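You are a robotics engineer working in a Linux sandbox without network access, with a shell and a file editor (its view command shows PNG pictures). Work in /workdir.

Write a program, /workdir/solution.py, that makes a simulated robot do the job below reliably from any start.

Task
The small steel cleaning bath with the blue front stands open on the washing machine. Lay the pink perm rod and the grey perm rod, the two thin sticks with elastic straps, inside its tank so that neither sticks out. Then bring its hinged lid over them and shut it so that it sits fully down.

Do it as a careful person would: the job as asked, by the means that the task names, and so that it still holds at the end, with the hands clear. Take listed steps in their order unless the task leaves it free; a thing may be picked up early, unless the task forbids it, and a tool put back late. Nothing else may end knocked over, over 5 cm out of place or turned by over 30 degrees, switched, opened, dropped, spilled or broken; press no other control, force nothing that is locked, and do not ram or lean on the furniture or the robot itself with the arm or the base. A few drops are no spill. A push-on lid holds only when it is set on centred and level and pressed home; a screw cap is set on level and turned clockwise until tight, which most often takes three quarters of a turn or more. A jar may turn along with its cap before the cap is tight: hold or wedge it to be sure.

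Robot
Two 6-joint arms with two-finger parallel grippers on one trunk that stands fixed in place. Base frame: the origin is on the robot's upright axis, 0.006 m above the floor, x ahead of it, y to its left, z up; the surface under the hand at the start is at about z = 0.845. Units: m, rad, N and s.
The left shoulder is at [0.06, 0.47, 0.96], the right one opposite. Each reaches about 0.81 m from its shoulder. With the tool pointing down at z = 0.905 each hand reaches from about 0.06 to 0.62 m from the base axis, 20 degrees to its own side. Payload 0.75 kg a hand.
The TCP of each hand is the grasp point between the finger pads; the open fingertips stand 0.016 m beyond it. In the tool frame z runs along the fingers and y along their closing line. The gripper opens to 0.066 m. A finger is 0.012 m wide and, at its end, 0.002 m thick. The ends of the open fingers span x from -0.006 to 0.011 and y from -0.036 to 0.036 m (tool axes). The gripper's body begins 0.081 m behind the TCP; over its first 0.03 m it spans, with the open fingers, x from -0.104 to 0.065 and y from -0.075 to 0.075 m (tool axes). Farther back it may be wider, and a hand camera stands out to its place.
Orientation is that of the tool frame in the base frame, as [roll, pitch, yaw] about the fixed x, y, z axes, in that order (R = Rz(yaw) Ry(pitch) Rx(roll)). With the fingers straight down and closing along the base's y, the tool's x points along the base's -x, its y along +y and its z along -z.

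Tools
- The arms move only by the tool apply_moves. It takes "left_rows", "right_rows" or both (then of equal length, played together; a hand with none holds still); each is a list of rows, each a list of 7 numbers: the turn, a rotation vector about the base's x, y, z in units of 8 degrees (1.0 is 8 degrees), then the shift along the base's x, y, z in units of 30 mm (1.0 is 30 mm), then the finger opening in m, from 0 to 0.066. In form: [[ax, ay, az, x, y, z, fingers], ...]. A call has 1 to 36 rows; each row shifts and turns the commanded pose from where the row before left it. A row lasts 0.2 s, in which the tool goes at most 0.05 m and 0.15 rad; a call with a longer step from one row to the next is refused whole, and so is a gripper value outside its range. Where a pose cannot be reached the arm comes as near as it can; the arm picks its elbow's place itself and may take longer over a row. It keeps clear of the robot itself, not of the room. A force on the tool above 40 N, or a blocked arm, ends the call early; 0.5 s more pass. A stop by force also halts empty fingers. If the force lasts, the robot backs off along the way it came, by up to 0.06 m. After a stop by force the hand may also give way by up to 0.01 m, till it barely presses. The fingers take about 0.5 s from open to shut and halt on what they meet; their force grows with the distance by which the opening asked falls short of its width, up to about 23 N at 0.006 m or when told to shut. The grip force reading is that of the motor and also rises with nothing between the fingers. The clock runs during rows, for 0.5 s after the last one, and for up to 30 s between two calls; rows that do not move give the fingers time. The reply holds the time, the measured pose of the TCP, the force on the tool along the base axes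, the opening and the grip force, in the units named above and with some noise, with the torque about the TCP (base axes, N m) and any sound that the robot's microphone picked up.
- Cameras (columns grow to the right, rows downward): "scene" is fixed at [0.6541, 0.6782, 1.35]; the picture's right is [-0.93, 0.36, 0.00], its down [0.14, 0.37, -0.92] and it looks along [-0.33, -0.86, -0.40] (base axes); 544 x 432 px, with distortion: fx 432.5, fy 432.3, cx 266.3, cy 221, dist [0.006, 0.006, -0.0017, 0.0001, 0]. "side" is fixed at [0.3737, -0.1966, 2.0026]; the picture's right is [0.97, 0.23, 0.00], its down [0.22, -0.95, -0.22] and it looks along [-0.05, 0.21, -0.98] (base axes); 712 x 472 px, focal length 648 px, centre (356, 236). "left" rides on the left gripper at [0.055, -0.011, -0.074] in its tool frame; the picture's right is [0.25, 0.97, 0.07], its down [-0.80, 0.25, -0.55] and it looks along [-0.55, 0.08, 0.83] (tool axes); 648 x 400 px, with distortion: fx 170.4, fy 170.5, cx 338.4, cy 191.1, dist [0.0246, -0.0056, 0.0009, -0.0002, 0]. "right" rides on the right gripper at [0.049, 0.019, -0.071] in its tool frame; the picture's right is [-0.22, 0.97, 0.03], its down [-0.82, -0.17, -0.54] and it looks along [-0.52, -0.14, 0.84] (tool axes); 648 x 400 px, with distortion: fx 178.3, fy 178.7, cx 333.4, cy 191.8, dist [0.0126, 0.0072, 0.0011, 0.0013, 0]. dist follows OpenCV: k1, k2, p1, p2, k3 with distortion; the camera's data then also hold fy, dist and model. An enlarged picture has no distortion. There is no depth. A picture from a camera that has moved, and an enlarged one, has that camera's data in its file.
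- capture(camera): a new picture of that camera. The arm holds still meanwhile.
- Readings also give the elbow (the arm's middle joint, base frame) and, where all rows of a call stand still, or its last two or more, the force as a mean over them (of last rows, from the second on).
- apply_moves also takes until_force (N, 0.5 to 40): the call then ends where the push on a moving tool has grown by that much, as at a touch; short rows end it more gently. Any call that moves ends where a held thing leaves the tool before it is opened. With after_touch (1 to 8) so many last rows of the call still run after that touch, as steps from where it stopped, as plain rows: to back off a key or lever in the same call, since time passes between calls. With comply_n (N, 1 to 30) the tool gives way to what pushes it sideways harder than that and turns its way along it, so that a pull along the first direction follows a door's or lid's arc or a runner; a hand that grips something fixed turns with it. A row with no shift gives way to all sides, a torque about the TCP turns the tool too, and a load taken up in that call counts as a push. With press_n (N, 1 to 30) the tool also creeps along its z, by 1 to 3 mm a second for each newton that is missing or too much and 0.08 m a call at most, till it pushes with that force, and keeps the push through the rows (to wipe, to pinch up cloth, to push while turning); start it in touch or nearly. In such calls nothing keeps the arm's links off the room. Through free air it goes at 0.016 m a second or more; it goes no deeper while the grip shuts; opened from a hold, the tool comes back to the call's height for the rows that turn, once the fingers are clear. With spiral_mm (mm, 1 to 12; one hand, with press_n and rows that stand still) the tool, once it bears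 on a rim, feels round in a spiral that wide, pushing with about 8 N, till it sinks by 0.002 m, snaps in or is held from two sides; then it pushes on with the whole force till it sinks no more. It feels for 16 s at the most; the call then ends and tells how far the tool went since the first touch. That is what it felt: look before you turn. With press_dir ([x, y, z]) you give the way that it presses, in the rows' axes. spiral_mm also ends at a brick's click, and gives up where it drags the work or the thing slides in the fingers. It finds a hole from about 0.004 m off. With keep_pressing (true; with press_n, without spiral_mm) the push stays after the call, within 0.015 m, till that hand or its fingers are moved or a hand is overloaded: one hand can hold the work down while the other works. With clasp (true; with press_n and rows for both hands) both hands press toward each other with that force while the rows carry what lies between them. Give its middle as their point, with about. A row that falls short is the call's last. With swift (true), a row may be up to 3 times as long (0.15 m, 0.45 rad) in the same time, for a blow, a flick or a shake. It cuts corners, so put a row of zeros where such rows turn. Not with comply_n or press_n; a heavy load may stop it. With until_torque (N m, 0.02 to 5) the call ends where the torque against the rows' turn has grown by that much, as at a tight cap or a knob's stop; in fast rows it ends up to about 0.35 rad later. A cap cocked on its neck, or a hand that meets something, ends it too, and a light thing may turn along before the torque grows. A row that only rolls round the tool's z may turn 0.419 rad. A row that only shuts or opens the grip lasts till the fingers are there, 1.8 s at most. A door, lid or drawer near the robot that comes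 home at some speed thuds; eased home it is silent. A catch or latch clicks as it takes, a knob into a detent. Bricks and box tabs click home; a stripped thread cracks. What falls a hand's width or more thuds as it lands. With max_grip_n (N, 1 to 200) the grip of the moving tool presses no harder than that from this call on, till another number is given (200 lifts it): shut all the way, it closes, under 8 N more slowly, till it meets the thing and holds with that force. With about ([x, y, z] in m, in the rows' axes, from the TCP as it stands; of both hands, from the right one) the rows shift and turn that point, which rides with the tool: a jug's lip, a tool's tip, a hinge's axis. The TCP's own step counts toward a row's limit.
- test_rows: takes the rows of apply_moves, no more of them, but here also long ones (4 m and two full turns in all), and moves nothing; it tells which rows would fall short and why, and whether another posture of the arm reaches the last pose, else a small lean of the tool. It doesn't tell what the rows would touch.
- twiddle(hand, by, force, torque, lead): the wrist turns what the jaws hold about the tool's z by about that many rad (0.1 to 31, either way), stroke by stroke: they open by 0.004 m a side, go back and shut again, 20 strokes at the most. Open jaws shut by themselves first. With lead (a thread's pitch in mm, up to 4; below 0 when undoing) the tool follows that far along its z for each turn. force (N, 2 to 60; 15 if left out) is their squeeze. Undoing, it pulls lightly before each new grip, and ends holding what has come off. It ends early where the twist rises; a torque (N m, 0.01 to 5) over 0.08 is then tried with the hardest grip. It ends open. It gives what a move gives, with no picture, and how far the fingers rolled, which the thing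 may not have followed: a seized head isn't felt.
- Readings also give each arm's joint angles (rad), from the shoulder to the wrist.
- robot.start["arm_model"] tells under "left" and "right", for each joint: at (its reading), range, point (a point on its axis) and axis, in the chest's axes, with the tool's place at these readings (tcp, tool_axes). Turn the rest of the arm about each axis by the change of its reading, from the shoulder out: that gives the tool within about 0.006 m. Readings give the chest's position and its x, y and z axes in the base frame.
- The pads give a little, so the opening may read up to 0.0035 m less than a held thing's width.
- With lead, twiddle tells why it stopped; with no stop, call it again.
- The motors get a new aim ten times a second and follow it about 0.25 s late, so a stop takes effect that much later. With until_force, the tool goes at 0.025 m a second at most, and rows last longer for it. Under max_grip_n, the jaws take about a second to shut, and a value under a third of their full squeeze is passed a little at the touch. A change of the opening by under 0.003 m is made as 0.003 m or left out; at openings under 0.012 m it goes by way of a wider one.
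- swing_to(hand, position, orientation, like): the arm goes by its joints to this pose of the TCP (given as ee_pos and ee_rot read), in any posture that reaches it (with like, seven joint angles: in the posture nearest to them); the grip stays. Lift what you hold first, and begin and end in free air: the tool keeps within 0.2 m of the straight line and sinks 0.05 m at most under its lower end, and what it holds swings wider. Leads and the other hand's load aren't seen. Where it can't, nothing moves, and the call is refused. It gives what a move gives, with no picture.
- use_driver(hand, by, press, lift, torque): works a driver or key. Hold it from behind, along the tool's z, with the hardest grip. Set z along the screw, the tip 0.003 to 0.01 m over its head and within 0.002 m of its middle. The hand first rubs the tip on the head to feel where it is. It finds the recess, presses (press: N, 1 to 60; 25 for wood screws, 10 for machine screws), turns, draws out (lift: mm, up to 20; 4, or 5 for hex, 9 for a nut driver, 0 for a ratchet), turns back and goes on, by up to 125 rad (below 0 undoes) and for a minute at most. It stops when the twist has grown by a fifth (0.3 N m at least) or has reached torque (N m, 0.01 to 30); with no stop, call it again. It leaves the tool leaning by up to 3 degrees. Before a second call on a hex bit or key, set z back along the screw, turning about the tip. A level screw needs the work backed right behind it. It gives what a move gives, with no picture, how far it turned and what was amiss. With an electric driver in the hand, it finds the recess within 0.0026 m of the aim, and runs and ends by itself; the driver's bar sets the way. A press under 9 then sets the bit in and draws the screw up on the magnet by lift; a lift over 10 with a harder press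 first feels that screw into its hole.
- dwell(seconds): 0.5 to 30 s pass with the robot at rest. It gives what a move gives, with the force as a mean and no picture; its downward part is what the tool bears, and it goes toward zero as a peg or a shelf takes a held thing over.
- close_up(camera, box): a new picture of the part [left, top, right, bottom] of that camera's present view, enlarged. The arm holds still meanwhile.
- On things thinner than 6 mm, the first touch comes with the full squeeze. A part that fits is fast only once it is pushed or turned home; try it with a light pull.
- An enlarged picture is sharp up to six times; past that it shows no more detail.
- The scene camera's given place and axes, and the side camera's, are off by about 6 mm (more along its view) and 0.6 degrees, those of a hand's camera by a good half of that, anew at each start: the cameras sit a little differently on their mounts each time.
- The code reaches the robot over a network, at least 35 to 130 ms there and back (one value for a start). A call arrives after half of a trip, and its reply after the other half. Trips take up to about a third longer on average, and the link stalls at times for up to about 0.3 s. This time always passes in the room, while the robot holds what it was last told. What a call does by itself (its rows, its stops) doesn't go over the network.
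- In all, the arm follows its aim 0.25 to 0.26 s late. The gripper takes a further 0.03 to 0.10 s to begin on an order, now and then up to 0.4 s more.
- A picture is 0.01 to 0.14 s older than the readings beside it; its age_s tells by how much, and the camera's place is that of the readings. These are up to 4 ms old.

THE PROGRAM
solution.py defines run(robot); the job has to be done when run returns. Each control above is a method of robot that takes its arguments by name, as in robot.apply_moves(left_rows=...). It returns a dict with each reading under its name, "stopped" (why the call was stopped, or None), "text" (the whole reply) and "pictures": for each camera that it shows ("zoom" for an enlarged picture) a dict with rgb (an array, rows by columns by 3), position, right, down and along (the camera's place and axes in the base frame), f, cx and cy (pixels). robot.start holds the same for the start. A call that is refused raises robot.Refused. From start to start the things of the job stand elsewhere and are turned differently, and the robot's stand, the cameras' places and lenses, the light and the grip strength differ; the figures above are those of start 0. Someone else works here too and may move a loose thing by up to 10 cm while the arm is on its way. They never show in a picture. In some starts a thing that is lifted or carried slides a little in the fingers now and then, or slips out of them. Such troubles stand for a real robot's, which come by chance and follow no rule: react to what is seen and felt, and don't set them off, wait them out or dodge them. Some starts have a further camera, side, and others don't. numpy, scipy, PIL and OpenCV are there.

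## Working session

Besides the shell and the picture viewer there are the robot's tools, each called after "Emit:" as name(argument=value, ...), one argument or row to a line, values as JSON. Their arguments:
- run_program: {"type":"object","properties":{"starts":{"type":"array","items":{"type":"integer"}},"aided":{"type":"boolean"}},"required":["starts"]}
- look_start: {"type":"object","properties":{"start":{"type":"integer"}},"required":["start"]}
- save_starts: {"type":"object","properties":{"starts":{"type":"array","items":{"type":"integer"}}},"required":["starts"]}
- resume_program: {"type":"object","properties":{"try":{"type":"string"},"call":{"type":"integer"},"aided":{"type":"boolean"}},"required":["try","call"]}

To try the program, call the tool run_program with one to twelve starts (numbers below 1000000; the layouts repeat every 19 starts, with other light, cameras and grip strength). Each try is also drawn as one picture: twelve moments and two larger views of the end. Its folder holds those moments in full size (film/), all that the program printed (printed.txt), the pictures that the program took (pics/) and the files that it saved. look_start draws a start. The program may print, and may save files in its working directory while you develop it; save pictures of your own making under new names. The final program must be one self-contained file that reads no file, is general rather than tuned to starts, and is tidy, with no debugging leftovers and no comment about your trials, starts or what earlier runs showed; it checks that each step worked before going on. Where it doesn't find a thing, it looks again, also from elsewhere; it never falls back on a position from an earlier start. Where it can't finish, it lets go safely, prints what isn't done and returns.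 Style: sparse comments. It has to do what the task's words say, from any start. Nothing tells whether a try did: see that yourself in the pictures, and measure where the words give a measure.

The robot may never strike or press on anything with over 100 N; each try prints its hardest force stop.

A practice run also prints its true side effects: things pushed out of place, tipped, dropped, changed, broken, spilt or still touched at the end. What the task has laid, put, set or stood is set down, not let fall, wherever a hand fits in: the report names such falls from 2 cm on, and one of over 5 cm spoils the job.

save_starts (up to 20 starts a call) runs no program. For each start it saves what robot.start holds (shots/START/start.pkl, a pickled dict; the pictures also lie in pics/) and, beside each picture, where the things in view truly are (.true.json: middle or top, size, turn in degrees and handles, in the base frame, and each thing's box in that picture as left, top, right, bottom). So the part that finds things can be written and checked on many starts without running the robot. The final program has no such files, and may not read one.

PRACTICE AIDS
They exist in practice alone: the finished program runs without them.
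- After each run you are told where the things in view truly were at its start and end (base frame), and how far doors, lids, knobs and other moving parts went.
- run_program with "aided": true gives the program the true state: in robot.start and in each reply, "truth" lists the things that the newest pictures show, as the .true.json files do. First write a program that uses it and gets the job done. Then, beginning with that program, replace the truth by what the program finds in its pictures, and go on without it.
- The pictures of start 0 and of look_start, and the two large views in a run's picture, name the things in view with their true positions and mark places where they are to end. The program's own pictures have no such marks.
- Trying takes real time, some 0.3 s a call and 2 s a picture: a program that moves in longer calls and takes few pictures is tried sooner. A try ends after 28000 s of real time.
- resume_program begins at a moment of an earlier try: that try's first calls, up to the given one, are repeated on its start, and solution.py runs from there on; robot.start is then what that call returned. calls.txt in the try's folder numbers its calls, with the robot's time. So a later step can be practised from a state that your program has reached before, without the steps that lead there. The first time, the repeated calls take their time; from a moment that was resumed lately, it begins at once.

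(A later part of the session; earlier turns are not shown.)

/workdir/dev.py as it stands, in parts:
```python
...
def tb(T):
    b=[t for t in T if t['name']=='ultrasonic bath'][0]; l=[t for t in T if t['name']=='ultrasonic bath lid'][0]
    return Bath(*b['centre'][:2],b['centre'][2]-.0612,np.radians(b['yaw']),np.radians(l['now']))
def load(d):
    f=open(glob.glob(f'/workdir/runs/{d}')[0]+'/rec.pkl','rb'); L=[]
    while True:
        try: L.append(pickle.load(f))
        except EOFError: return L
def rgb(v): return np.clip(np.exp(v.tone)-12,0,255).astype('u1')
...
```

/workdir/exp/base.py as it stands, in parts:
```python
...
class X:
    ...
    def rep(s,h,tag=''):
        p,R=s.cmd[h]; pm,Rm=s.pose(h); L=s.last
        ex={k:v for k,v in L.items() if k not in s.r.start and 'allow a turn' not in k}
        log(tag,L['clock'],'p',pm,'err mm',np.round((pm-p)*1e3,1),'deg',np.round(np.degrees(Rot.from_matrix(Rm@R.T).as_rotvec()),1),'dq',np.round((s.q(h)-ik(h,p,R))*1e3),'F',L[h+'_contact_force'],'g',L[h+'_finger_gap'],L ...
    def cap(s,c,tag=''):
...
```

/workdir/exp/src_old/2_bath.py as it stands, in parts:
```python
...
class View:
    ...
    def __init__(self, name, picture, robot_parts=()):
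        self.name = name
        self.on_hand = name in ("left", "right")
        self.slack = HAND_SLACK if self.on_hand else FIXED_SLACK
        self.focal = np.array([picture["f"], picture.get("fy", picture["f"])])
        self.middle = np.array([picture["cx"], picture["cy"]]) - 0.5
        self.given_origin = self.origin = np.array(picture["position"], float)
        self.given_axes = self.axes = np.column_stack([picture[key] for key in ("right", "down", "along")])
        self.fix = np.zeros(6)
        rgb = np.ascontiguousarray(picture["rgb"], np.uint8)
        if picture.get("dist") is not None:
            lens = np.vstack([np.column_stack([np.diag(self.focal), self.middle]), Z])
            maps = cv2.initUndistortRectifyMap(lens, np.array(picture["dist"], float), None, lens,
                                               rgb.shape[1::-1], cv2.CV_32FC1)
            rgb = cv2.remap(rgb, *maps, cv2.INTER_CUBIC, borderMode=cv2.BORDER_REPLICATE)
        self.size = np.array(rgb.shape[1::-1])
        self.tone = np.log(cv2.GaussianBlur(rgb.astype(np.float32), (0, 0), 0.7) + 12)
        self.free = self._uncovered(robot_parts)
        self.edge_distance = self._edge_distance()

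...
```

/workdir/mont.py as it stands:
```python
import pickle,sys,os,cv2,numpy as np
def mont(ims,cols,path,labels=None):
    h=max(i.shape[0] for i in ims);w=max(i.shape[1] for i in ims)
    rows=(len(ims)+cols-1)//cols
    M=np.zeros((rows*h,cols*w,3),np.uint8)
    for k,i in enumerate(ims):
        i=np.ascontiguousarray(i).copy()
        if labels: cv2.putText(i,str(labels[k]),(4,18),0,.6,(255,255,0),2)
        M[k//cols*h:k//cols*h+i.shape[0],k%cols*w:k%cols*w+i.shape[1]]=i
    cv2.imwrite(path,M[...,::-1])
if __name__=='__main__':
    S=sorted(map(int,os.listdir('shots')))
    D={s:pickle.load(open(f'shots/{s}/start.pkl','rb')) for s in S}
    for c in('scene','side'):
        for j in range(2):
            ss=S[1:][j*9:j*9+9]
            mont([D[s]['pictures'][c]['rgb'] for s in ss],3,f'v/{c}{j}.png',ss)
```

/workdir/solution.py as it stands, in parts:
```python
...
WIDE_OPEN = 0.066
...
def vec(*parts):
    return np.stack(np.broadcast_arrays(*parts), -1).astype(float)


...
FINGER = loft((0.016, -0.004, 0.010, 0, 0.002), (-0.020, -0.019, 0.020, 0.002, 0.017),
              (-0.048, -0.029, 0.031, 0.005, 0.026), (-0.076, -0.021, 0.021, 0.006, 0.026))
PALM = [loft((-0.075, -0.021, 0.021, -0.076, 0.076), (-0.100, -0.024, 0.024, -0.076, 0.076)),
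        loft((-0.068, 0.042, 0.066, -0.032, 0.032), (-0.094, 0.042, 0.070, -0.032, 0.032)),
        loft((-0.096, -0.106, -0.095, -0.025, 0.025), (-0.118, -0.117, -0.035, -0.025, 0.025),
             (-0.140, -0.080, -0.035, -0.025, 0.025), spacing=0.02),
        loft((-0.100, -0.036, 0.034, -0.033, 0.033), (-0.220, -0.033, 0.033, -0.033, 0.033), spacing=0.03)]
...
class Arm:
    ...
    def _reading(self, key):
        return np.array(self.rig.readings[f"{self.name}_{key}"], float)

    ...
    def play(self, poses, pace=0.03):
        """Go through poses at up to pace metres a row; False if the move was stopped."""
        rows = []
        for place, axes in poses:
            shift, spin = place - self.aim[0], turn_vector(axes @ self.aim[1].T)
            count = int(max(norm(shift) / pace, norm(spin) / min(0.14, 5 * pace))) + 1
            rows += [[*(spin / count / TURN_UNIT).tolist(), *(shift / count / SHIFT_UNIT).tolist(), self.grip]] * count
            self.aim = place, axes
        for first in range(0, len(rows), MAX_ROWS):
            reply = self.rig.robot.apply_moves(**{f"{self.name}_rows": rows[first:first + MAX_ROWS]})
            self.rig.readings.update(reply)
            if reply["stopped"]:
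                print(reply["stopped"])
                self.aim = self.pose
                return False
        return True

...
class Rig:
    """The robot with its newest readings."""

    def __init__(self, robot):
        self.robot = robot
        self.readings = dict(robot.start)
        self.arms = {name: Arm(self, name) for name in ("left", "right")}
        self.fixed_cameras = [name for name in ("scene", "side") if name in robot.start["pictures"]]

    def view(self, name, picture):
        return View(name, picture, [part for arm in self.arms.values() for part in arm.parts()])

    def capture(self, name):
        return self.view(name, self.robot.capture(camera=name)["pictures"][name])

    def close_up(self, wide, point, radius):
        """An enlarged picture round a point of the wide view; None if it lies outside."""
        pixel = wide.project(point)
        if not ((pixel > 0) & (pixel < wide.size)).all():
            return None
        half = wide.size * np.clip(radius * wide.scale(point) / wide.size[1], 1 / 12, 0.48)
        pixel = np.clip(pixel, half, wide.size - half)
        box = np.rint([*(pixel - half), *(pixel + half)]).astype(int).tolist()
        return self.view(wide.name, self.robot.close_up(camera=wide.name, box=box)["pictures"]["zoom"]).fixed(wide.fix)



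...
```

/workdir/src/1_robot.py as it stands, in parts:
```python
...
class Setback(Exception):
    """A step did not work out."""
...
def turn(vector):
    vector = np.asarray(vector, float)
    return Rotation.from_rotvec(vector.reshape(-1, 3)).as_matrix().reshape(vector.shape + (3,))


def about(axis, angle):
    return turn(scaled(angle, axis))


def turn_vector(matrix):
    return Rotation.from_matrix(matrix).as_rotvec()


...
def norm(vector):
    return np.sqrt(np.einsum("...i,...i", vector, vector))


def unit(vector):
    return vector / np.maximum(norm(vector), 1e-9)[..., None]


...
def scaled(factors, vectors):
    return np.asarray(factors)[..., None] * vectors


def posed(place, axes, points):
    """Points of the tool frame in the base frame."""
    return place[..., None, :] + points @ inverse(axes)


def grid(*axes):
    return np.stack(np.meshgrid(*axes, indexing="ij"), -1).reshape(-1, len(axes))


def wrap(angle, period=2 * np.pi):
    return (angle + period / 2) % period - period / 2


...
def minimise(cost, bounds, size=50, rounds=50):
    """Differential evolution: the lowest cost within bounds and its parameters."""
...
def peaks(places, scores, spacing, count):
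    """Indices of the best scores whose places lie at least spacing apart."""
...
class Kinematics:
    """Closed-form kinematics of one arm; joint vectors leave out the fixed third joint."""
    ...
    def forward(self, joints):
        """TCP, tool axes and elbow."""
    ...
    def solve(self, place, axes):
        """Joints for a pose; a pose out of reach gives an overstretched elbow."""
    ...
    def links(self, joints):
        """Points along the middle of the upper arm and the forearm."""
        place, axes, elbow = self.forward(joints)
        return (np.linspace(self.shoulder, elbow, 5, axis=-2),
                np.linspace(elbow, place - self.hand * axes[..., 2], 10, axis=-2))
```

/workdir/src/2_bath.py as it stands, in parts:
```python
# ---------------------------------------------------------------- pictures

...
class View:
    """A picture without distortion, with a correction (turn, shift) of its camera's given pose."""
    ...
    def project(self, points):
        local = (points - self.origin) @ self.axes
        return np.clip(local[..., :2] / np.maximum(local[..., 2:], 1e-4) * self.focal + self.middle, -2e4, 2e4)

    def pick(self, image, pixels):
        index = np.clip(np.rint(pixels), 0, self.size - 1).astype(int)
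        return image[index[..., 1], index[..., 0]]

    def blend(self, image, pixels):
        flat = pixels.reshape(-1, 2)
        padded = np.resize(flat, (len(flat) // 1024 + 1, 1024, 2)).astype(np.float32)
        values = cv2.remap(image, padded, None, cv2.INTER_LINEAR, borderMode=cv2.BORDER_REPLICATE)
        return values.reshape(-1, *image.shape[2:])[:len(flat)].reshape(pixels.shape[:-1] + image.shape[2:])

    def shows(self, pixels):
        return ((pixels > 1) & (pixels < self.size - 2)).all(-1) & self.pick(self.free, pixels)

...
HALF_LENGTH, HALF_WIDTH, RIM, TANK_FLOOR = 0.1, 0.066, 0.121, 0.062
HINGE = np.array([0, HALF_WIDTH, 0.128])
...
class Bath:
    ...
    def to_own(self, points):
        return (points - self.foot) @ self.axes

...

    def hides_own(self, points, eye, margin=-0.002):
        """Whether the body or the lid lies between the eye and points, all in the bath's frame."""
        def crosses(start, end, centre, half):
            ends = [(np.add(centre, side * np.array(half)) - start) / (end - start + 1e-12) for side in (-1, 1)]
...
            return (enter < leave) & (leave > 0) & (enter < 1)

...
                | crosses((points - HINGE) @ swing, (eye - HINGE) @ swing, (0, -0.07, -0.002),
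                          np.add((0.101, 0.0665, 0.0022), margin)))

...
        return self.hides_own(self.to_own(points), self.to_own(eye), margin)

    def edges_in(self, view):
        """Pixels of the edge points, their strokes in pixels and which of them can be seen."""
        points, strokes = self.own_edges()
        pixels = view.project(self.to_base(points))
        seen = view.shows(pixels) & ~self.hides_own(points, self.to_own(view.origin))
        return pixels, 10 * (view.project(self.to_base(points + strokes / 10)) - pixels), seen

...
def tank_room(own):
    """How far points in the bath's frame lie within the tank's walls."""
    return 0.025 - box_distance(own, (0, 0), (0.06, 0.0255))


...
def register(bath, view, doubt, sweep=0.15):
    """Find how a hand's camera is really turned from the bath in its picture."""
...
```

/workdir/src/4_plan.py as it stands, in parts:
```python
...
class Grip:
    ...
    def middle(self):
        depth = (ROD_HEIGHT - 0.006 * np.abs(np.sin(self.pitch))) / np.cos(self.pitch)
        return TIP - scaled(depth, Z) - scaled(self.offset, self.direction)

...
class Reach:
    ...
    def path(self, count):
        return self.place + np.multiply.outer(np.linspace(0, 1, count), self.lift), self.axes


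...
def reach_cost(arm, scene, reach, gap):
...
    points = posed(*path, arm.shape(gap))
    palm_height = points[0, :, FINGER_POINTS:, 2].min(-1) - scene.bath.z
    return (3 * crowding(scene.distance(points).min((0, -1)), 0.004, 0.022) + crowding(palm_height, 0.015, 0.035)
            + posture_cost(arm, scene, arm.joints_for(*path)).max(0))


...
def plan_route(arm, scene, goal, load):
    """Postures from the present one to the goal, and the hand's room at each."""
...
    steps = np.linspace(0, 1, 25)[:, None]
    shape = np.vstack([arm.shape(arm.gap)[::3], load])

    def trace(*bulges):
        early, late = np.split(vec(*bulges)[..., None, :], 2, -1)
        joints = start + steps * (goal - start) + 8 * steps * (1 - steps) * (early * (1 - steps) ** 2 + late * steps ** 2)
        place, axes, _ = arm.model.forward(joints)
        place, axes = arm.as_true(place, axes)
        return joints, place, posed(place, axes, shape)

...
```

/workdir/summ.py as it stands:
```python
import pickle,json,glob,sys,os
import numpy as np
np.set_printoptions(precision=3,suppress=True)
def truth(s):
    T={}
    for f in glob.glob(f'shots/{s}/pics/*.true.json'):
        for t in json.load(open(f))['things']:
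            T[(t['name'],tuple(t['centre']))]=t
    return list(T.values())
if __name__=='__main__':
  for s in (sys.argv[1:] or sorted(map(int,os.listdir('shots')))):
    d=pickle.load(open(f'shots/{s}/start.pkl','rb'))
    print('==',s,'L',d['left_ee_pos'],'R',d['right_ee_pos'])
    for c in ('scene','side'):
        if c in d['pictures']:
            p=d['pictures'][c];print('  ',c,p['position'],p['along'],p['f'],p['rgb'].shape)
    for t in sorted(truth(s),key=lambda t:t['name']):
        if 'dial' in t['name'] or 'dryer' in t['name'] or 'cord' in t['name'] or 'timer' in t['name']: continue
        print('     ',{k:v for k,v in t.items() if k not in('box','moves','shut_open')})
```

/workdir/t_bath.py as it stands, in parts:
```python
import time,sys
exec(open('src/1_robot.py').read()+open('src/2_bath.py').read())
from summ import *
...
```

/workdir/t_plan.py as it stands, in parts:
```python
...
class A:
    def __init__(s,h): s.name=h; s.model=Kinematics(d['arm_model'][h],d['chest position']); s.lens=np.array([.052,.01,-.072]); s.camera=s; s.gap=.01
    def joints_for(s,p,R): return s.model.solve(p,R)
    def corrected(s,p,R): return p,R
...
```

View /workdir/v/a.png

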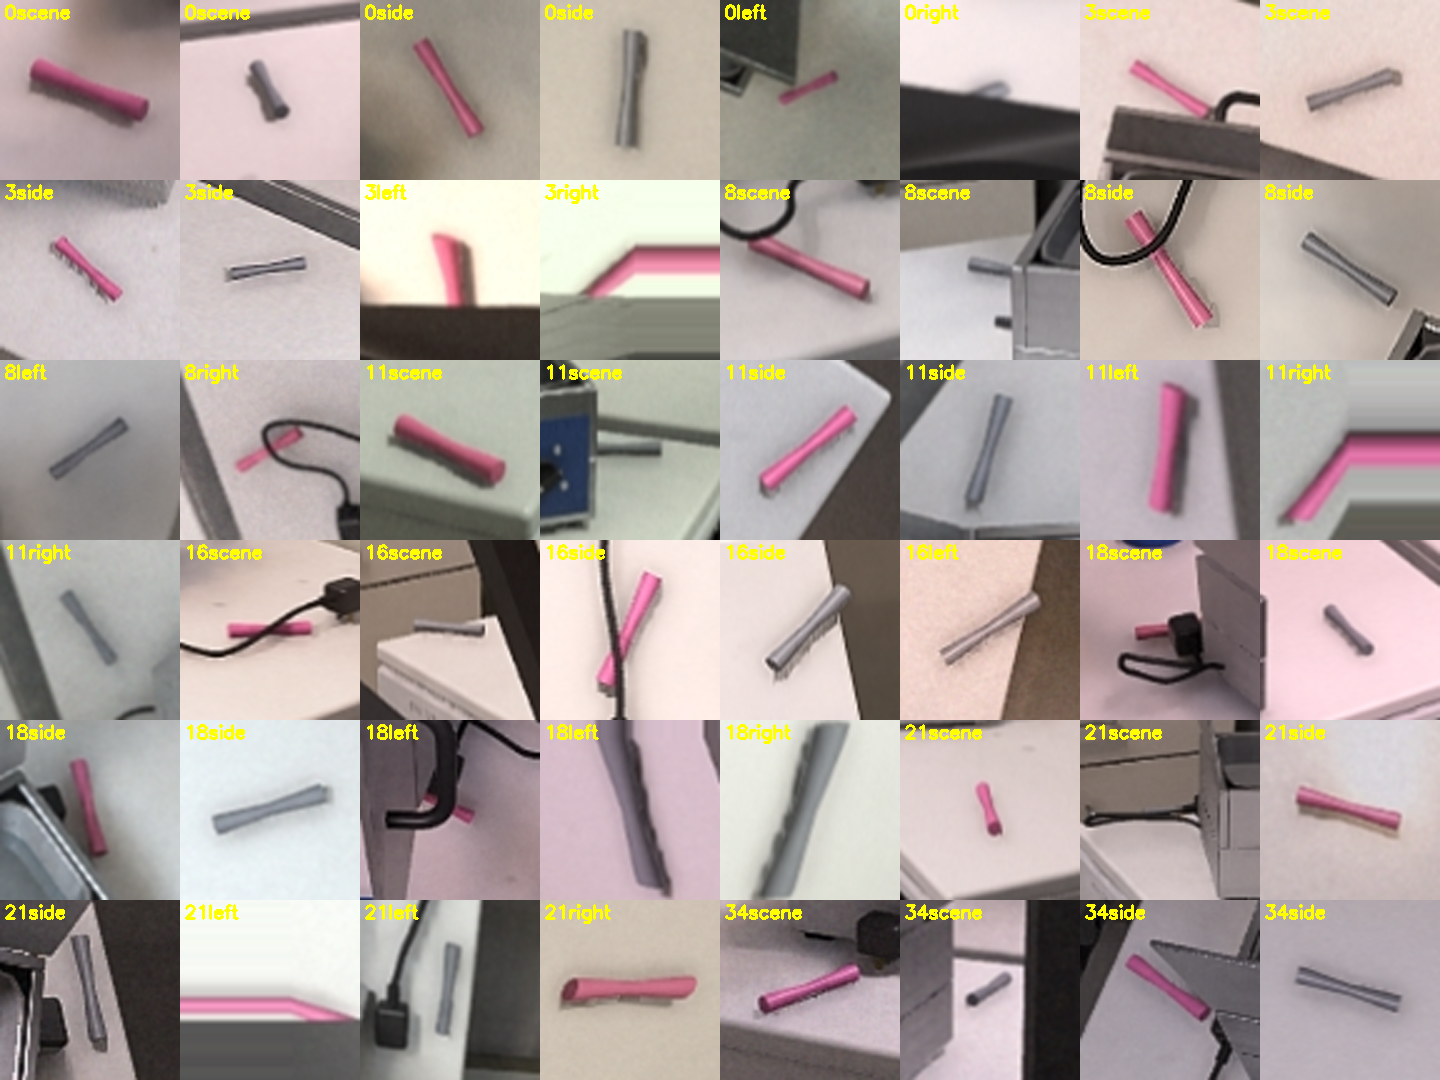

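View /workdir/v/b.png

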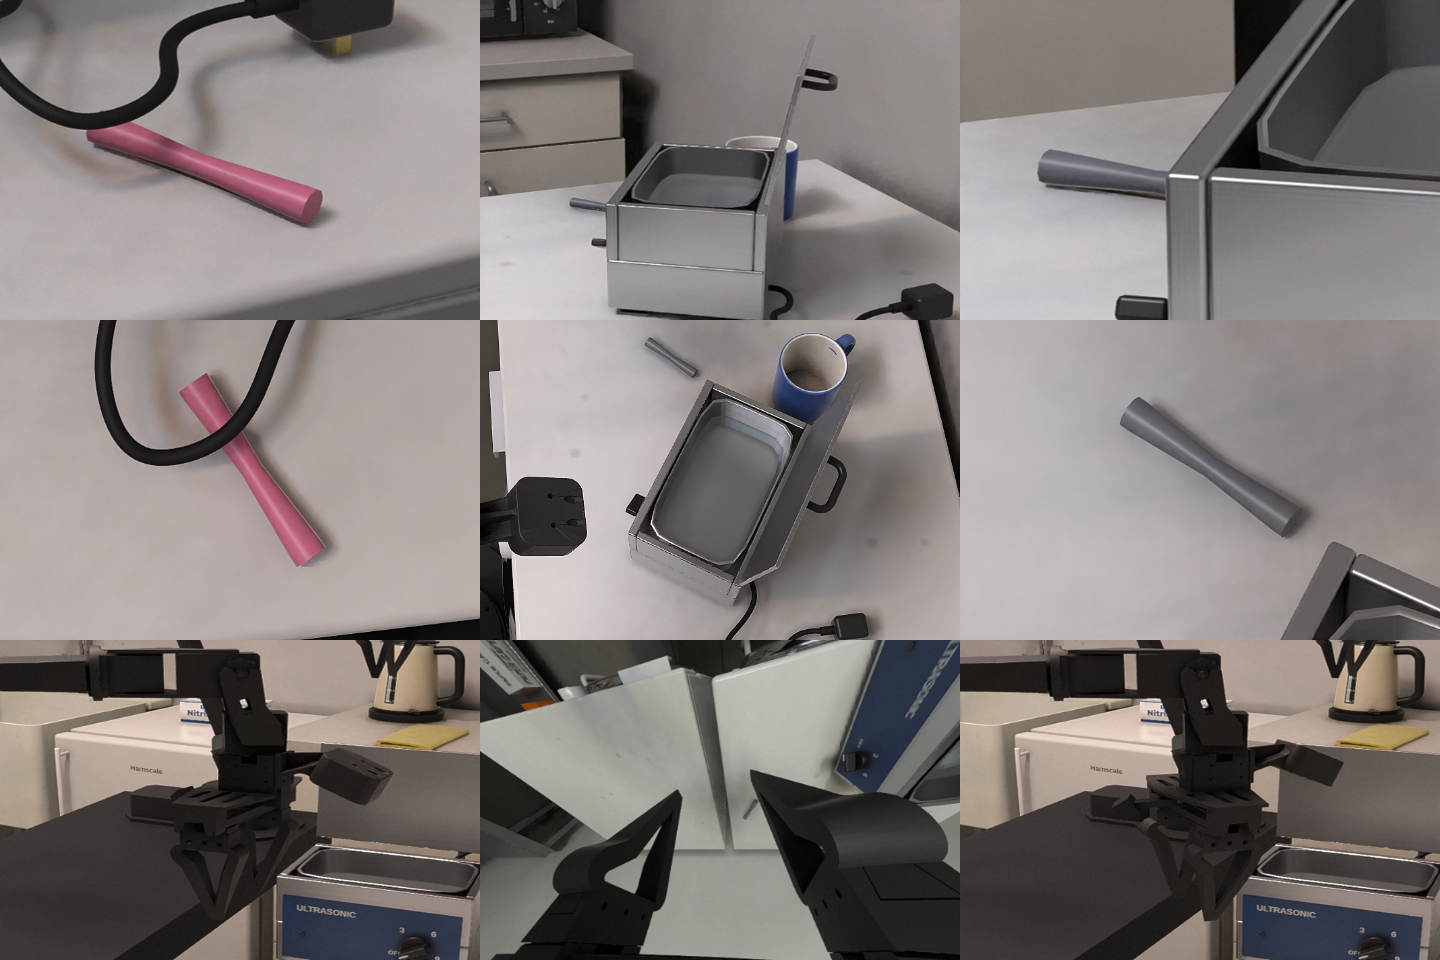

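```bash
cd /workdir
cat > src/3_rods.py <<'EOF'
# ---------------------------------------------------------------- rods and other things on the work top

ROD_HALF, ROD_END, ROD_WAIST, ROD_HEIGHT = 0.0382, 0.0062, 0.0038, 0.0075
STATIONS = np.linspace(-0.9, 0.9, 10)


@dataclass(frozen=True)
class Rod:
    colour: str
    middle: np.ndarray
    yaw: float
    half: float = ROD_HALF
    match: float = 0.0

    @property
    def points(self):
        return rod_points(self.middle, heading(self.yaw))


def heading(yaw):
    return vec(np.cos(yaw), np.sin(yaw), 0)


def rod_points(middle, direction):
    """Centres of balls as thick as the rod's ends that fill it."""
    return middle[..., None, :] + scaled(np.linspace(-1, 1, 7) * (ROD_HALF - ROD_END), direction[..., None, :])


def backdrop(view, bath, point, radius):
    """The tone of the bright, bare surface round a point."""
    around = point + grid(*[np.linspace(-radius, radius, 25)] * 2, [0])
    pixels = view.project(around)
    tones = view.pick(view.tone, pixels)[view.shows(pixels) & ~bath.hides(around, view.origin)]
    if len(tones) < 10:
        tones = view.tone[::8, ::8].reshape(-1, 3)
    return np.median(tones[tones[:, 1] >= np.median(tones[:, 1])], axis=0)


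def rod_match(view, bath, colour, white, middle, yaw, half, slack):
    """How well the picture shows the waisted outline of such a rod, from 0 to 1."""
    direction = heading(yaw)[..., None, :]
    axis = middle[..., None, :] + scaled(scaled(half, [*STATIONS, *STATIONS, -1, 1]), direction)
    rays = unit(axis - view.origin)
    across = unit(np.cross(direction, rays[..., :1, :]))
    outward = np.concatenate([scaled(np.repeat([-1, 1], len(STATIONS)), across),
                              scaled([-1, 1], np.cross(rays[..., -2:, :], across))], -2)
    radii = np.zeros(axis.shape[:-1])
    radii[..., :-2] = np.tile(ROD_WAIST + (ROD_END - ROD_WAIST) * np.abs(STATIONS) ** 1.3, 2)
    radii[..., -2:] = ROD_END * np.abs((rays[..., -2:, :] * direction).sum(-1))
    step = np.hypot(slack, 1.5 * norm(axis - view.origin) / view.focal[0])
    inner = radii - step
    inner[..., :-2] = np.maximum(inner[..., :-2], 0)
    pixels = view.project(axis + scaled(np.stack([inner, radii + step]), outward))
    inside, outside = view.blend(view.tone, pixels) - white
    red, green, blue = np.moveaxis(inside - outside, -1, 0)
    if colour == "pink":
        contrast = np.tanh(np.minimum(red - green, 0.25 + 2 * (blue - green)) / 0.25)
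    else:
        contrast = np.tanh((1.5 * (blue - red) - green) / 0.3) * np.clip((0.45 - np.ptp(inside, axis=-1)) / 0.15, 0, 1)
    seen = view.shows(pixels).all(0) & ~bath.hides(axis, view.origin, 0.003) & (inside.max(-1) > -1.15)
    contrast = np.where(seen, np.maximum(contrast, 0), 0.3)
    sides = np.minimum(*np.split(contrast[..., :-2], 2, -1)).mean(-1) + contrast[..., :-2].mean(-1)
    return sides * (0.25 + 0.125 * contrast[..., -2:].sum(-1))


def search_rod(view, bath, colour, centre, reach, count=1):
    """The likeliest poses of a rod whose middle is level with the centre and within reach of it."""
    white = backdrop(view, bath, centre, np.clip(reach, 0.06, 0.2))
    places = centre + grid(*[np.arange(-reach, reach, 0.003)] * 2, [0])
    places = places[view.shows(view.project(places))]
    around = view.pick(view.tone, view.project(places[:, None] + 0.013 * heading(np.arange(8) * np.pi / 4)))
    differences = np.abs(around - view.pick(view.tone, view.project(places))[:, None]).max(-1)
    stands_out = np.minimum(differences[:, :4], differences[:, 4:]).max(1) * ~bath.hides(places, view.origin)
    places = places[stands_out > min(0.15, reach)]
    if not len(places):
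        return []
    yaws = np.arange(20) * np.pi / 20
    scores = np.array([rod_match(view, bath, colour, white, places, np.array(yaw), ROD_HALF, 0.005) for yaw in yaws])
    rods = []
    for k in peaks(places, scores.max(0), 0.02, count + 1):
        def mismatch(x, y, yaw, half):
            return -rod_match(view, bath, colour, white, vec(x, y, centre[2]), yaw, half, 0.001)

        start = np.array([*places[k, :2], yaws[scores[:, k].argmax()], ROD_HALF])
        miss, (x, y, yaw, half) = minimise(mismatch, start[:, None] + np.outer((0.006, 0.006, 0.15, 0.005), (-1, 1)),
                                           size=20, rounds=25)
        rods.append(Rod(colour, vec(x, y, centre[2]), yaw, half, -miss))
    return sorted(rods, key=lambda rod: -rod.match)[:count]


EOF
python - <<'EOF'
p='src/2_bath.py'; s=open(p).read()
a=s.index('    def hides_own'); b=s.index('    def edges_in')
s=s[:a]+'''    def hides_own(self, points, eye, margin=-0.002):
        """Whether the body or the lid lies between the eye and points, all in the bath's frame."""
        def crosses(start, end, centre, half):
            ends = [(np.add(centre, side * np.array(half)) - start) / (end - start + 1e-12) for side in (-1, 1)]
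            enter = reduce(np.maximum, np.moveaxis(np.minimum(*ends), -1, 0))
            leave = reduce(np.minimum, np.moveaxis(np.maximum(*ends), -1, 0))
            return (enter < leave) & (leave > 0) & (enter < 1)

        swing, sight = about(X, -self.lid), eye - points
        at_rim = points + scaled((RIM - points[..., 2]) / np.maximum(sight[..., 2], 1e-6), sight)
        through_opening = (tank_room(points) > 0) & (tank_room(at_rim) > margin)
        return (crosses(points, eye, Z * RIM / 2, np.add((HALF_LENGTH, HALF_WIDTH, RIM / 2), margin)) & ~through_opening
                | crosses((points - HINGE) @ swing, (eye - HINGE) @ swing, (0, -0.07, -0.002),
                          np.add((0.101, 0.0665, 0.0022), margin)))

    def hides(self, points, eye, margin=0.0):
        return self.hides_own(self.to_own(points), self.to_own(eye), margin)

'''+s[b:]
open(p,'w').write(s)
EOF
cat > src/5_move.py <<'EOF'
# ---------------------------------------------------------------- moving and looking

TURN_UNIT, SHIFT_UNIT, MAX_ROWS = np.radians(8), 0.03, 36
SIGHT = unit(np.array([-0.25, 0, 1]))  # where a hand's camera sees past the fingers, tool frame
PIVOT = -0.07 * Z  # the point of the tool whose error changes least
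FIXED_SLACK, HAND_SLACK = np.repeat((0.012, 0.008), 3), np.repeat((0.06, 0.01), 3)  # doubt in turn and place


def picture_pose(picture):
    return np.array(picture["position"], float), np.column_stack([picture[key] for key in ("right", "down", "along")])


class Camera:
    """A camera and what is known of the error in its pose. A hand shares the error of its camera."""

    def __init__(self, rig, name, arm=None):
        self.rig, self.name, self.arm = rig, name, arm
        self.first_picture = rig.robot.start["pictures"][name]
        self.twist, self.shift = np.eye(3), np.zeros(3)
        self.slack = HAND_SLACK if arm else FIXED_SLACK

    def _lever(self):
        return self.arm.pose[1] @ (self.arm.lens - PIVOT) if self.arm else np.zeros(3)

    def true_pose(self, origin, axes):
        return origin + self.shift + (self.twist - np.eye(3)) @ self._lever(), self.twist @ axes

    def learn(self, view):
        """Take over the correction of a view that was taken from where the camera is now."""
        twist = turn(view.fix[:3]) @ self.twist
        self.shift = self.shift + view.fix[3:] + (self.twist - twist) @ self._lever()
        self.twist = twist
        self.slack = HAND_SLACK * np.repeat((0.35, 0.7), 3) if self.arm else FIXED_SLACK / 10

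    def look(self, point=None, radius=None):
        """A new view, enlarged round the point where that is possible."""
        box = self._box(point, radius) if radius else None
        if box:
            picture = self.rig.robot.close_up(camera=self.name, box=box)["pictures"]["zoom"]
        else:
            picture = self.rig.robot.capture(camera=self.name)["pictures"][self.name]
        return View(self, picture, [part for arm in self.rig.arms for part in arm.parts()])

    def _box(self, point, radius):
        first = self.first_picture
        origin, axes = self.true_pose(*(self.arm.lens_pose if self.arm else picture_pose(first)))
        local, size = (point - origin) @ axes, np.array(np.shape(first["rgb"])[1::-1])
        if local[2] < radius:
            return None
        pixel = first["f"] * local[:2] / local[2] + (first["cx"], first["cy"])
        half = size * max(radius * first["f"] / local[2] / size[1], 1 / 12)
        if half[0] > 0.47 * size[0] or (pixel < 0).any() or (pixel > size).any():
            return None
        pixel = np.clip(pixel, half, size - half)
        return np.rint([*(pixel - half), *(pixel + half)]).astype(int).tolist()


class Arm:
    """One arm. Poses are (TCP, tool axes); pose and aim are as the motors read them, all others are true."""

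    def __init__(self, rig, name):
        self.rig, self.name = rig, name
        self.model = Kinematics(rig.readings["arm_model"][name], rig.readings["chest position"])
        self.camera = Camera(rig, name, self)
        self.aim = place, axes = self.pose
        self.opening = min(self.gap, WIDE_OPEN)
        origin, lens_axes = picture_pose(self.camera.first_picture)
        self.lens, self.lens_axes = (origin - place) @ axes, axes.T @ lens_axes

    def _reading(self, key):
        return np.array(self.rig.readings[f"{self.name}_{key}"], float)

    @property
    def pose(self):
        return self._reading("ee_pos"), Rotation.from_euler("xyz", self._reading("ee_rot")).as_matrix()

    @property
    def gap(self):
        return float(self._reading("finger_gap"))

    @property
    def lens_pose(self):
        place, axes = self.pose
        return place + axes @ self.lens, axes @ self.lens_axes

    @property
    def true_pose(self):
        return self.as_true(*self.pose)

    def as_true(self, place, axes):
        true_axes = self.camera.twist @ axes
        return place + self.camera.shift + (axes - true_axes) @ PIVOT, true_axes

    def joints_for(self, place, axes):
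        read_axes = self.camera.twist.T @ axes
        return self.model.solve(place - self.camera.shift + (axes - read_axes) @ PIVOT, read_axes)

    def _hand_parts(self, gap):
        finger = FINGER + Y * gap / 2
        return [finger, finger * [1, -1, 1], *PALM]

    def shape(self, gap):
        return np.vstack([*self._hand_parts(gap), CAMERA_BODY + self.lens])

    def parts(self):
        corners = grid(*[(-0.035, 0.035)] * 3)
        return ([posed(*self.true_pose, part) for part in self._hand_parts(self.gap)]
                + [(link[:, None] + corners).reshape(-1, 3) for link in self.model.links(self.model.solve(*self.pose))])

    def _play(self, aims, pace):
        rows = []
        for place, axes in aims:
            shift, spin = place - self.aim[0], turn_vector(axes @ self.aim[1].T)
            count = int(max(norm(shift) / pace, norm(spin) / min(0.14, 5 * pace))) + 1
            rows += [[*(spin / count / TURN_UNIT).tolist(), *(shift / count / SHIFT_UNIT).tolist(), self.opening]] * count
            self.aim = place, axes
        for first in range(0, len(rows), MAX_ROWS):
            reply = self.rig.robot.apply_moves(**{f"{self.name}_rows": rows[first:first + MAX_ROWS]})
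            self.rig.readings.update(reply)
            if reply["stopped"]:
                self.aim = self.pose
                raise Setback(f"the {self.name} arm was stopped: {reply['stopped']}")

    def set_opening(self, opening):
        self.opening = float(opening)
        self._play([self.aim] * 4, 1)

    def follow(self, postures, pace=0.03):
        """Go through postures, the first of which is the present one. The aim's lead fades on the way."""
        lead = self.model.solve(*self.aim) - postures[0]
        aims = self.model.forward(postures + scaled(np.linspace(1, 0.5, len(postures)), lead))[:2]
        aims = list(zip(*aims))
        self._play(aims[1:] + aims[-1:], pace)

    def steer(self, place, axes, pace=0.015):
        """Move the aim by what the tool lacks of a pose, so that the joints' lag is taken out."""
        now_place, now_axes = self.true_pose
        lead = np.clip(self.aim[0] - self.pose[0], -0.035, 0.035)
        twist = turn(np.clip(turn_vector(self.aim[1] @ self.pose[1].T), -0.1, 0.1))
        self._play([(self.pose[0] + lead + place - now_place, twist @ self.camera.twist.T @ axes)] * 2, pace)

    def settle(self, place, axes, tolerance=0.002):
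        for _ in range(4):
            now_place, now_axes = self.true_pose
            if norm(place - now_place) < tolerance and norm(turn_vector(axes @ now_axes.T)) < 12 * tolerance:
                return
            self.steer(place, axes)

    def lower(self, reach, beyond):
        """Go down a reach in steps, till that far beyond its end or till the tool bears on something.
        Returns the height that is left."""
        def height():
            return self.true_pose[0][2] - reach.place[2]

        patience, stalled = 0.03, 0.0
        for _ in range(30):
            before = height()
            step = min(np.clip(0.5 * (before - 0.008), 0.004, 0.018), before + beyond)
            if step < 0.001 or stalled > patience:
                break
            self.steer(reach.place + reach.lift * max(before - step, 0) / reach.lift[2] + Z * min(before - step, 0),
                       reach.axes, 0.008)
            if before - height() > 0.55 * step:
                patience, stalled = 0.0055, 0.0
            else:
                stalled += step - (before - height())
        self._play([(self.aim[0] + Z * max(stalled - 0.003, 0), self.aim[1])], 0.01)
        return height()

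    def rise(self, lift):
        place, axes = self.true_pose
        for share in (0.15, 0.3, 0.55, 0.8, 1.0):
            self.steer(place + share * lift, axes)


class Rig:
    """The robot with its newest readings."""

    def __init__(self, robot):
        self.robot = robot
        self.readings = dict(robot.start)
        self.arms = [Arm(self, name) for name in ("left", "right")]
        self.fixed_cameras = [Camera(self, name) for name in ("scene", "side") if name in robot.start["pictures"]]


EOF
sed -i 's/camera.true_pose(picture)/camera.true_pose(*picture_pose(picture))/' src/2_bath.py
python - <<'EOF'
p='/workdir/src/4_plan.py'; s=open(p).read()
s=s.replace("arm.camera.corrected(place, axes)","arm.as_true(place, axes)").replace("start = arm.joints_for(*arm.pose)","start = arm.model.solve(*arm.pose)")
s=s.replace("path = reach.path(2)\n    points","path = reach.path(2 + int(reach.lift[..., 2].max() / 0.06))\n    points")
open(p,'w').write(s)
EOF
cat >> dev.py <<'EOF'
class Fake:
    def __init__(s,st): s.start=st
    def capture(s,camera): return s.start
def shot(s): return Rig(Fake(pickle.load(open(f'/workdir/shots/{s}/start.pkl','rb'))))
EOF
cat > t_rod.py <<'EOF'
from dev import *
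def one(s):
    rig=shot(s); T=truth(s); B=tb(T); out=f'{s}'; R=[t for t in T if t['name']=='perm rod']; t0=time.time()
    for c in rig.fixed_cameras:
        _,v=register(B,c.look(),np.array([1e-4]*5),.04)
        for col in('pink','grey'):
            out+=f' |{c.name[1]}{col[0]}'
            for r in search_rod(v,B,col,vec(.5,0,B.z+ROD_HEIGHT),.42,2):
                t=min(R,key=lambda t:norm(t['centre']-r.middle)); e=norm(t['centre']-r.middle)
                out+=f' {r.match*100:.0f}'+(f'({e*1e3:.0f},{np.degrees(wrap(r.yaw-np.radians(t["yaw"]),np.pi)):.0f})' if e<.03 else 'x')
    return out+f' {time.time()-t0:.0f}s'
if __name__=='__main__':
    from multiprocessing import Pool
    for o in Pool(2).imap(one,sys.argv[1:] or sorted(map(int,os.listdir('shots')))[:37]): print(o)
EOF
export OMP_NUM_THREADS=1 OPENBLAS_NUM_THREADS=1; time python t_rod.py
```

```text
0 |cp 91(3,-0) 40(21,-6) |cg 88(5,-0) 76(11,-3) |ip 86(1,0) 36(19,-1) |ig 74(6,-0) 41(14,-8) 9s
1 |cp 91(3,2) 48(16,9) |cg 88(3,2) 82x |ip 90(1,0) 44(15,-0) |ig 78(1,-1) 77x 7s
2 |cp 84(10,4) 63(2,1) |cg 74x 59(7,7) |ip 88(2,-1) 41(16,-1) |ig 66x 61x 13s
3 |cp 85(3,-0) 45(16,-1) |cg 75(4,-1) 54x |ip 94(0,-1) 46(15,7) |ig 84(3,1) 59x 12s
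4 |cp 95(1,1) 47x |cg 78x 68x |ip 95(3,0) 45(21,-1) |ig 69(2,0) 57x 7s
5 |cp 93(2,1) 44(15,-6) |cg 98(4,-2) 88x |ip 93(4,0) 43(18,-4) |ig 83(8,1) 70x 9s
6 |cp 86(16,-0) 57(28,10) |cg 64(11,-9) 55x |ip 76(3,0) 36(18,-0) |ig 84(1,1) 80x 9s
7 |cp 90(5,0) 42(15,7) |cg 95(10,2) 82x |ip 81(3,-0) 33(16,-2) |ig 81x 81(4,0) 9s
8 |cp 84(2,1) 39(17,-4) |cg 75x 50x |ip 85(3,1) 47(24,-1) |ig 66(2,-1) 42x 7s
9 |cp 90(4,-0) 47(21,-20) |cg 78(2,-1) 66x |ip 91(3,-0) 38(25,-6) |ig 87(1,1) 58x 9s
10 |cp 93(5,0) 75(10,-5) |cg 84(17,1) 79x |ip 90(3,0) 47(13,-6) |ig 78(9,1) 73(12,-0) 7s
11 |cp 94(7,-1) 44(19,-5) |cg 70(20,-1) 58x |ip 93(1,-0) 43(14,0) |ig 72(2,-0) 46x 9s
12 |cp 89(1,-0) 75(12,1) |cg 99x 99x |ip 88(1,0) 41(16,-5) |ig 83(4,2) 66(8,-0) 8s
13 |cp 83(12,-4) 65(25,-3) |cg 98x 92x |ip 88(3,-0) 41(17,3) |ig 94(4,-0) 79x 7s
14 |cp 95(1,0) 42(16,-2) |cg 76(1,-0) 70x |ip 89(3,0) 47(15,0) |ig 87(2,-0) 73x 10s
15 |cp 84(2,-0) 40(18,8) |cg 90(1,0) 66x |ip 92(2,-0) 50(14,1) |ig 85x 67x 8s
16 |cp 86(9,3) 62(10,26) |cg 99x 94x |ip 88(2,1) 48(14,2) |ig 68x 66x 7s
18 |cp 47(5,1) 40(15,-36) |cg 94(8,0) 71x |ip 89(2,1) 49(15,-5) |ig 81(4,1) 64x 9s
19 |cp 88(4,-0) 42(17,-0) |cg 86(5,0) 73x |ip 88(1,0) 35(21,3) |ig 64(2,0) 49x 8s
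20 |cp 91(3,2) 43(13,-2) |cg 90(3,-3) 78x |ip 90(3,-0) 40(18,1) |ig 87(6,-1) 66x 7s
21 |cp 91(2,-1) 62(14,-7) |cg 83x 58x |ip 83(4,-0) 39(13,0) |ig 82(4,0) 46(13,-4) 6s
22 |cp 61(6,10) 50(10,-35) |cg 80(12,-0) 73x |ip 73(5,-0) 63(20,-1) |ig 90(4,-0) 84x 8s
23 |cp 91(4,2) 41(24,19) |cg 62(16,3) 54x |ip 79(2,-0) 44(19,7) |ig 78(0,-0) 65x 6s
24 |cp 94(1,1) 45(15,-14) |cg 99(3,-2) 74x |ip 95(1,1) 48x |ig 76(3,1) 57x 7s
25 |cp 87(5,1) 48(11,12) |cg 97(3,0) 63x |ip 89(1,0) 42(13,0) |ig 79(7,0) 75x 7s
26 |cp 94(3,-0) 43(16,8) |cg 68x 66x |ip 93(1,-0) 38(18,-2) |ig 79(1,-1) 60x 9s
27 |cp 77(4,-1) 39(18,6) |cg 91(4,1) 70x |ip 88(3,0) 44(27,-1) |ig 68(6,-1) 55(9,0) 5s
28 |cp 81(6,-12) 50(27,-27) |cg 89(9,1) 66x |ip 93(2,-0) 37(18,8) |ig 93(2,-0) 59x 9s
29 |cp 89(5,-0) 63(18,-7) |cg 84(9,8) 48(14,-8) |ip 87(3,1) 41(12,-1) |ig 84(2,0) 70x 8s
30 |cp 78(1,1) 50(16,-25) |cg 90(8,-5) 67(19,-0) |ip 90(4,-0) 43(15,0) |ig 67(3,-0) 55x 8s
31 |cp 91(4,-0) 58(10,3) |cg 85x 68x |ip 90(0,0) 40(16,-1) |ig 79x 74(2,0) 7s
32 |cp 53(13,-8) 48x |cg 98x 98x |ip 87(3,1) 40(14,1) |ig 91(5,-1) 74x 9s
33 |cp 66(8,-1) 63(7,12) |cg 84(4,0) 51x |ip 91(3,0) 41(17,1) |ig 66x 65x 6s
34 |cp 87(5,1) 68(11,12) |cg 89(6,3) 86x |ip 94(1,0) 51(17,1) |ig 68(2,1) 67x 9s
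35 |cp 46(15,-26) 36x |cg 92(7,5) 58x |ip 92(5,0) 52(17,-6) |ig 85x 84x 7s
37 |cp 91(2,0) 76(10,-2) |cg 90(12,2) 58(22,-9) |ip 93(2,0) 45(13,1) |ig 78(6,-0) 53x 6s
38 |cp 89(4,1) 45(17,-6) |cg 80(8,-1) 79x |ip 86(1,-0) 35(22,3) |ig 79(8,-0) 50x 8s
real	2m30.365s
user	4m39.905s
sys	0m6.567s
```

```bash
cd /workdir && cat > exp/fp.py <<'EOF'
import sys; sys.path.insert(0,'/workdir')
from dev import *
def one(j):
    s,ci=int(j[:-1]),int(j[-1]=='i')
    rig=shot(s); T=truth(s); B=tb(T); R=[t for t in T if t['name']=='perm rod']; out=[]
    _,v=register(B,rig.fixed_cameras[ci].look(),np.array([1e-4]*5),.04)
    for r in search_rod(v,B,'grey',vec(.5,0,B.z+ROD_HEIGHT),.42,3):
        p=v.project(r.middle); im=cv2.resize(cv2.getRectSubPix(rgb(v),(80,80),tuple(p)),None,fx=2,fy=2,interpolation=cv2.INTER_CUBIC)
        for q in v.project(r.points[[0,-1]]): cv2.circle(im,tuple(((q-p)*2+80).astype(int)),2,(255,0,0),-1)
        out.append((im,f'{j} {r.match*100:.0f}'))
    return out
if __name__=='__main__':
    from multiprocessing import Pool
    O=sum(Pool(2).map(one,sys.argv[1:]),[])
    mont([o[0] for o in O],9,'v/a.png',[o[1] for o in O])
EOF
export OMP_NUM_THREADS=1 OPENBLAS_NUM_THREADS=1; python exp/fp.py 2i 7i 15i 16i 31i 33i 35i 22i 6i 12c 13c 16c 21c 31c 5c
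```

```text
(no output)
```

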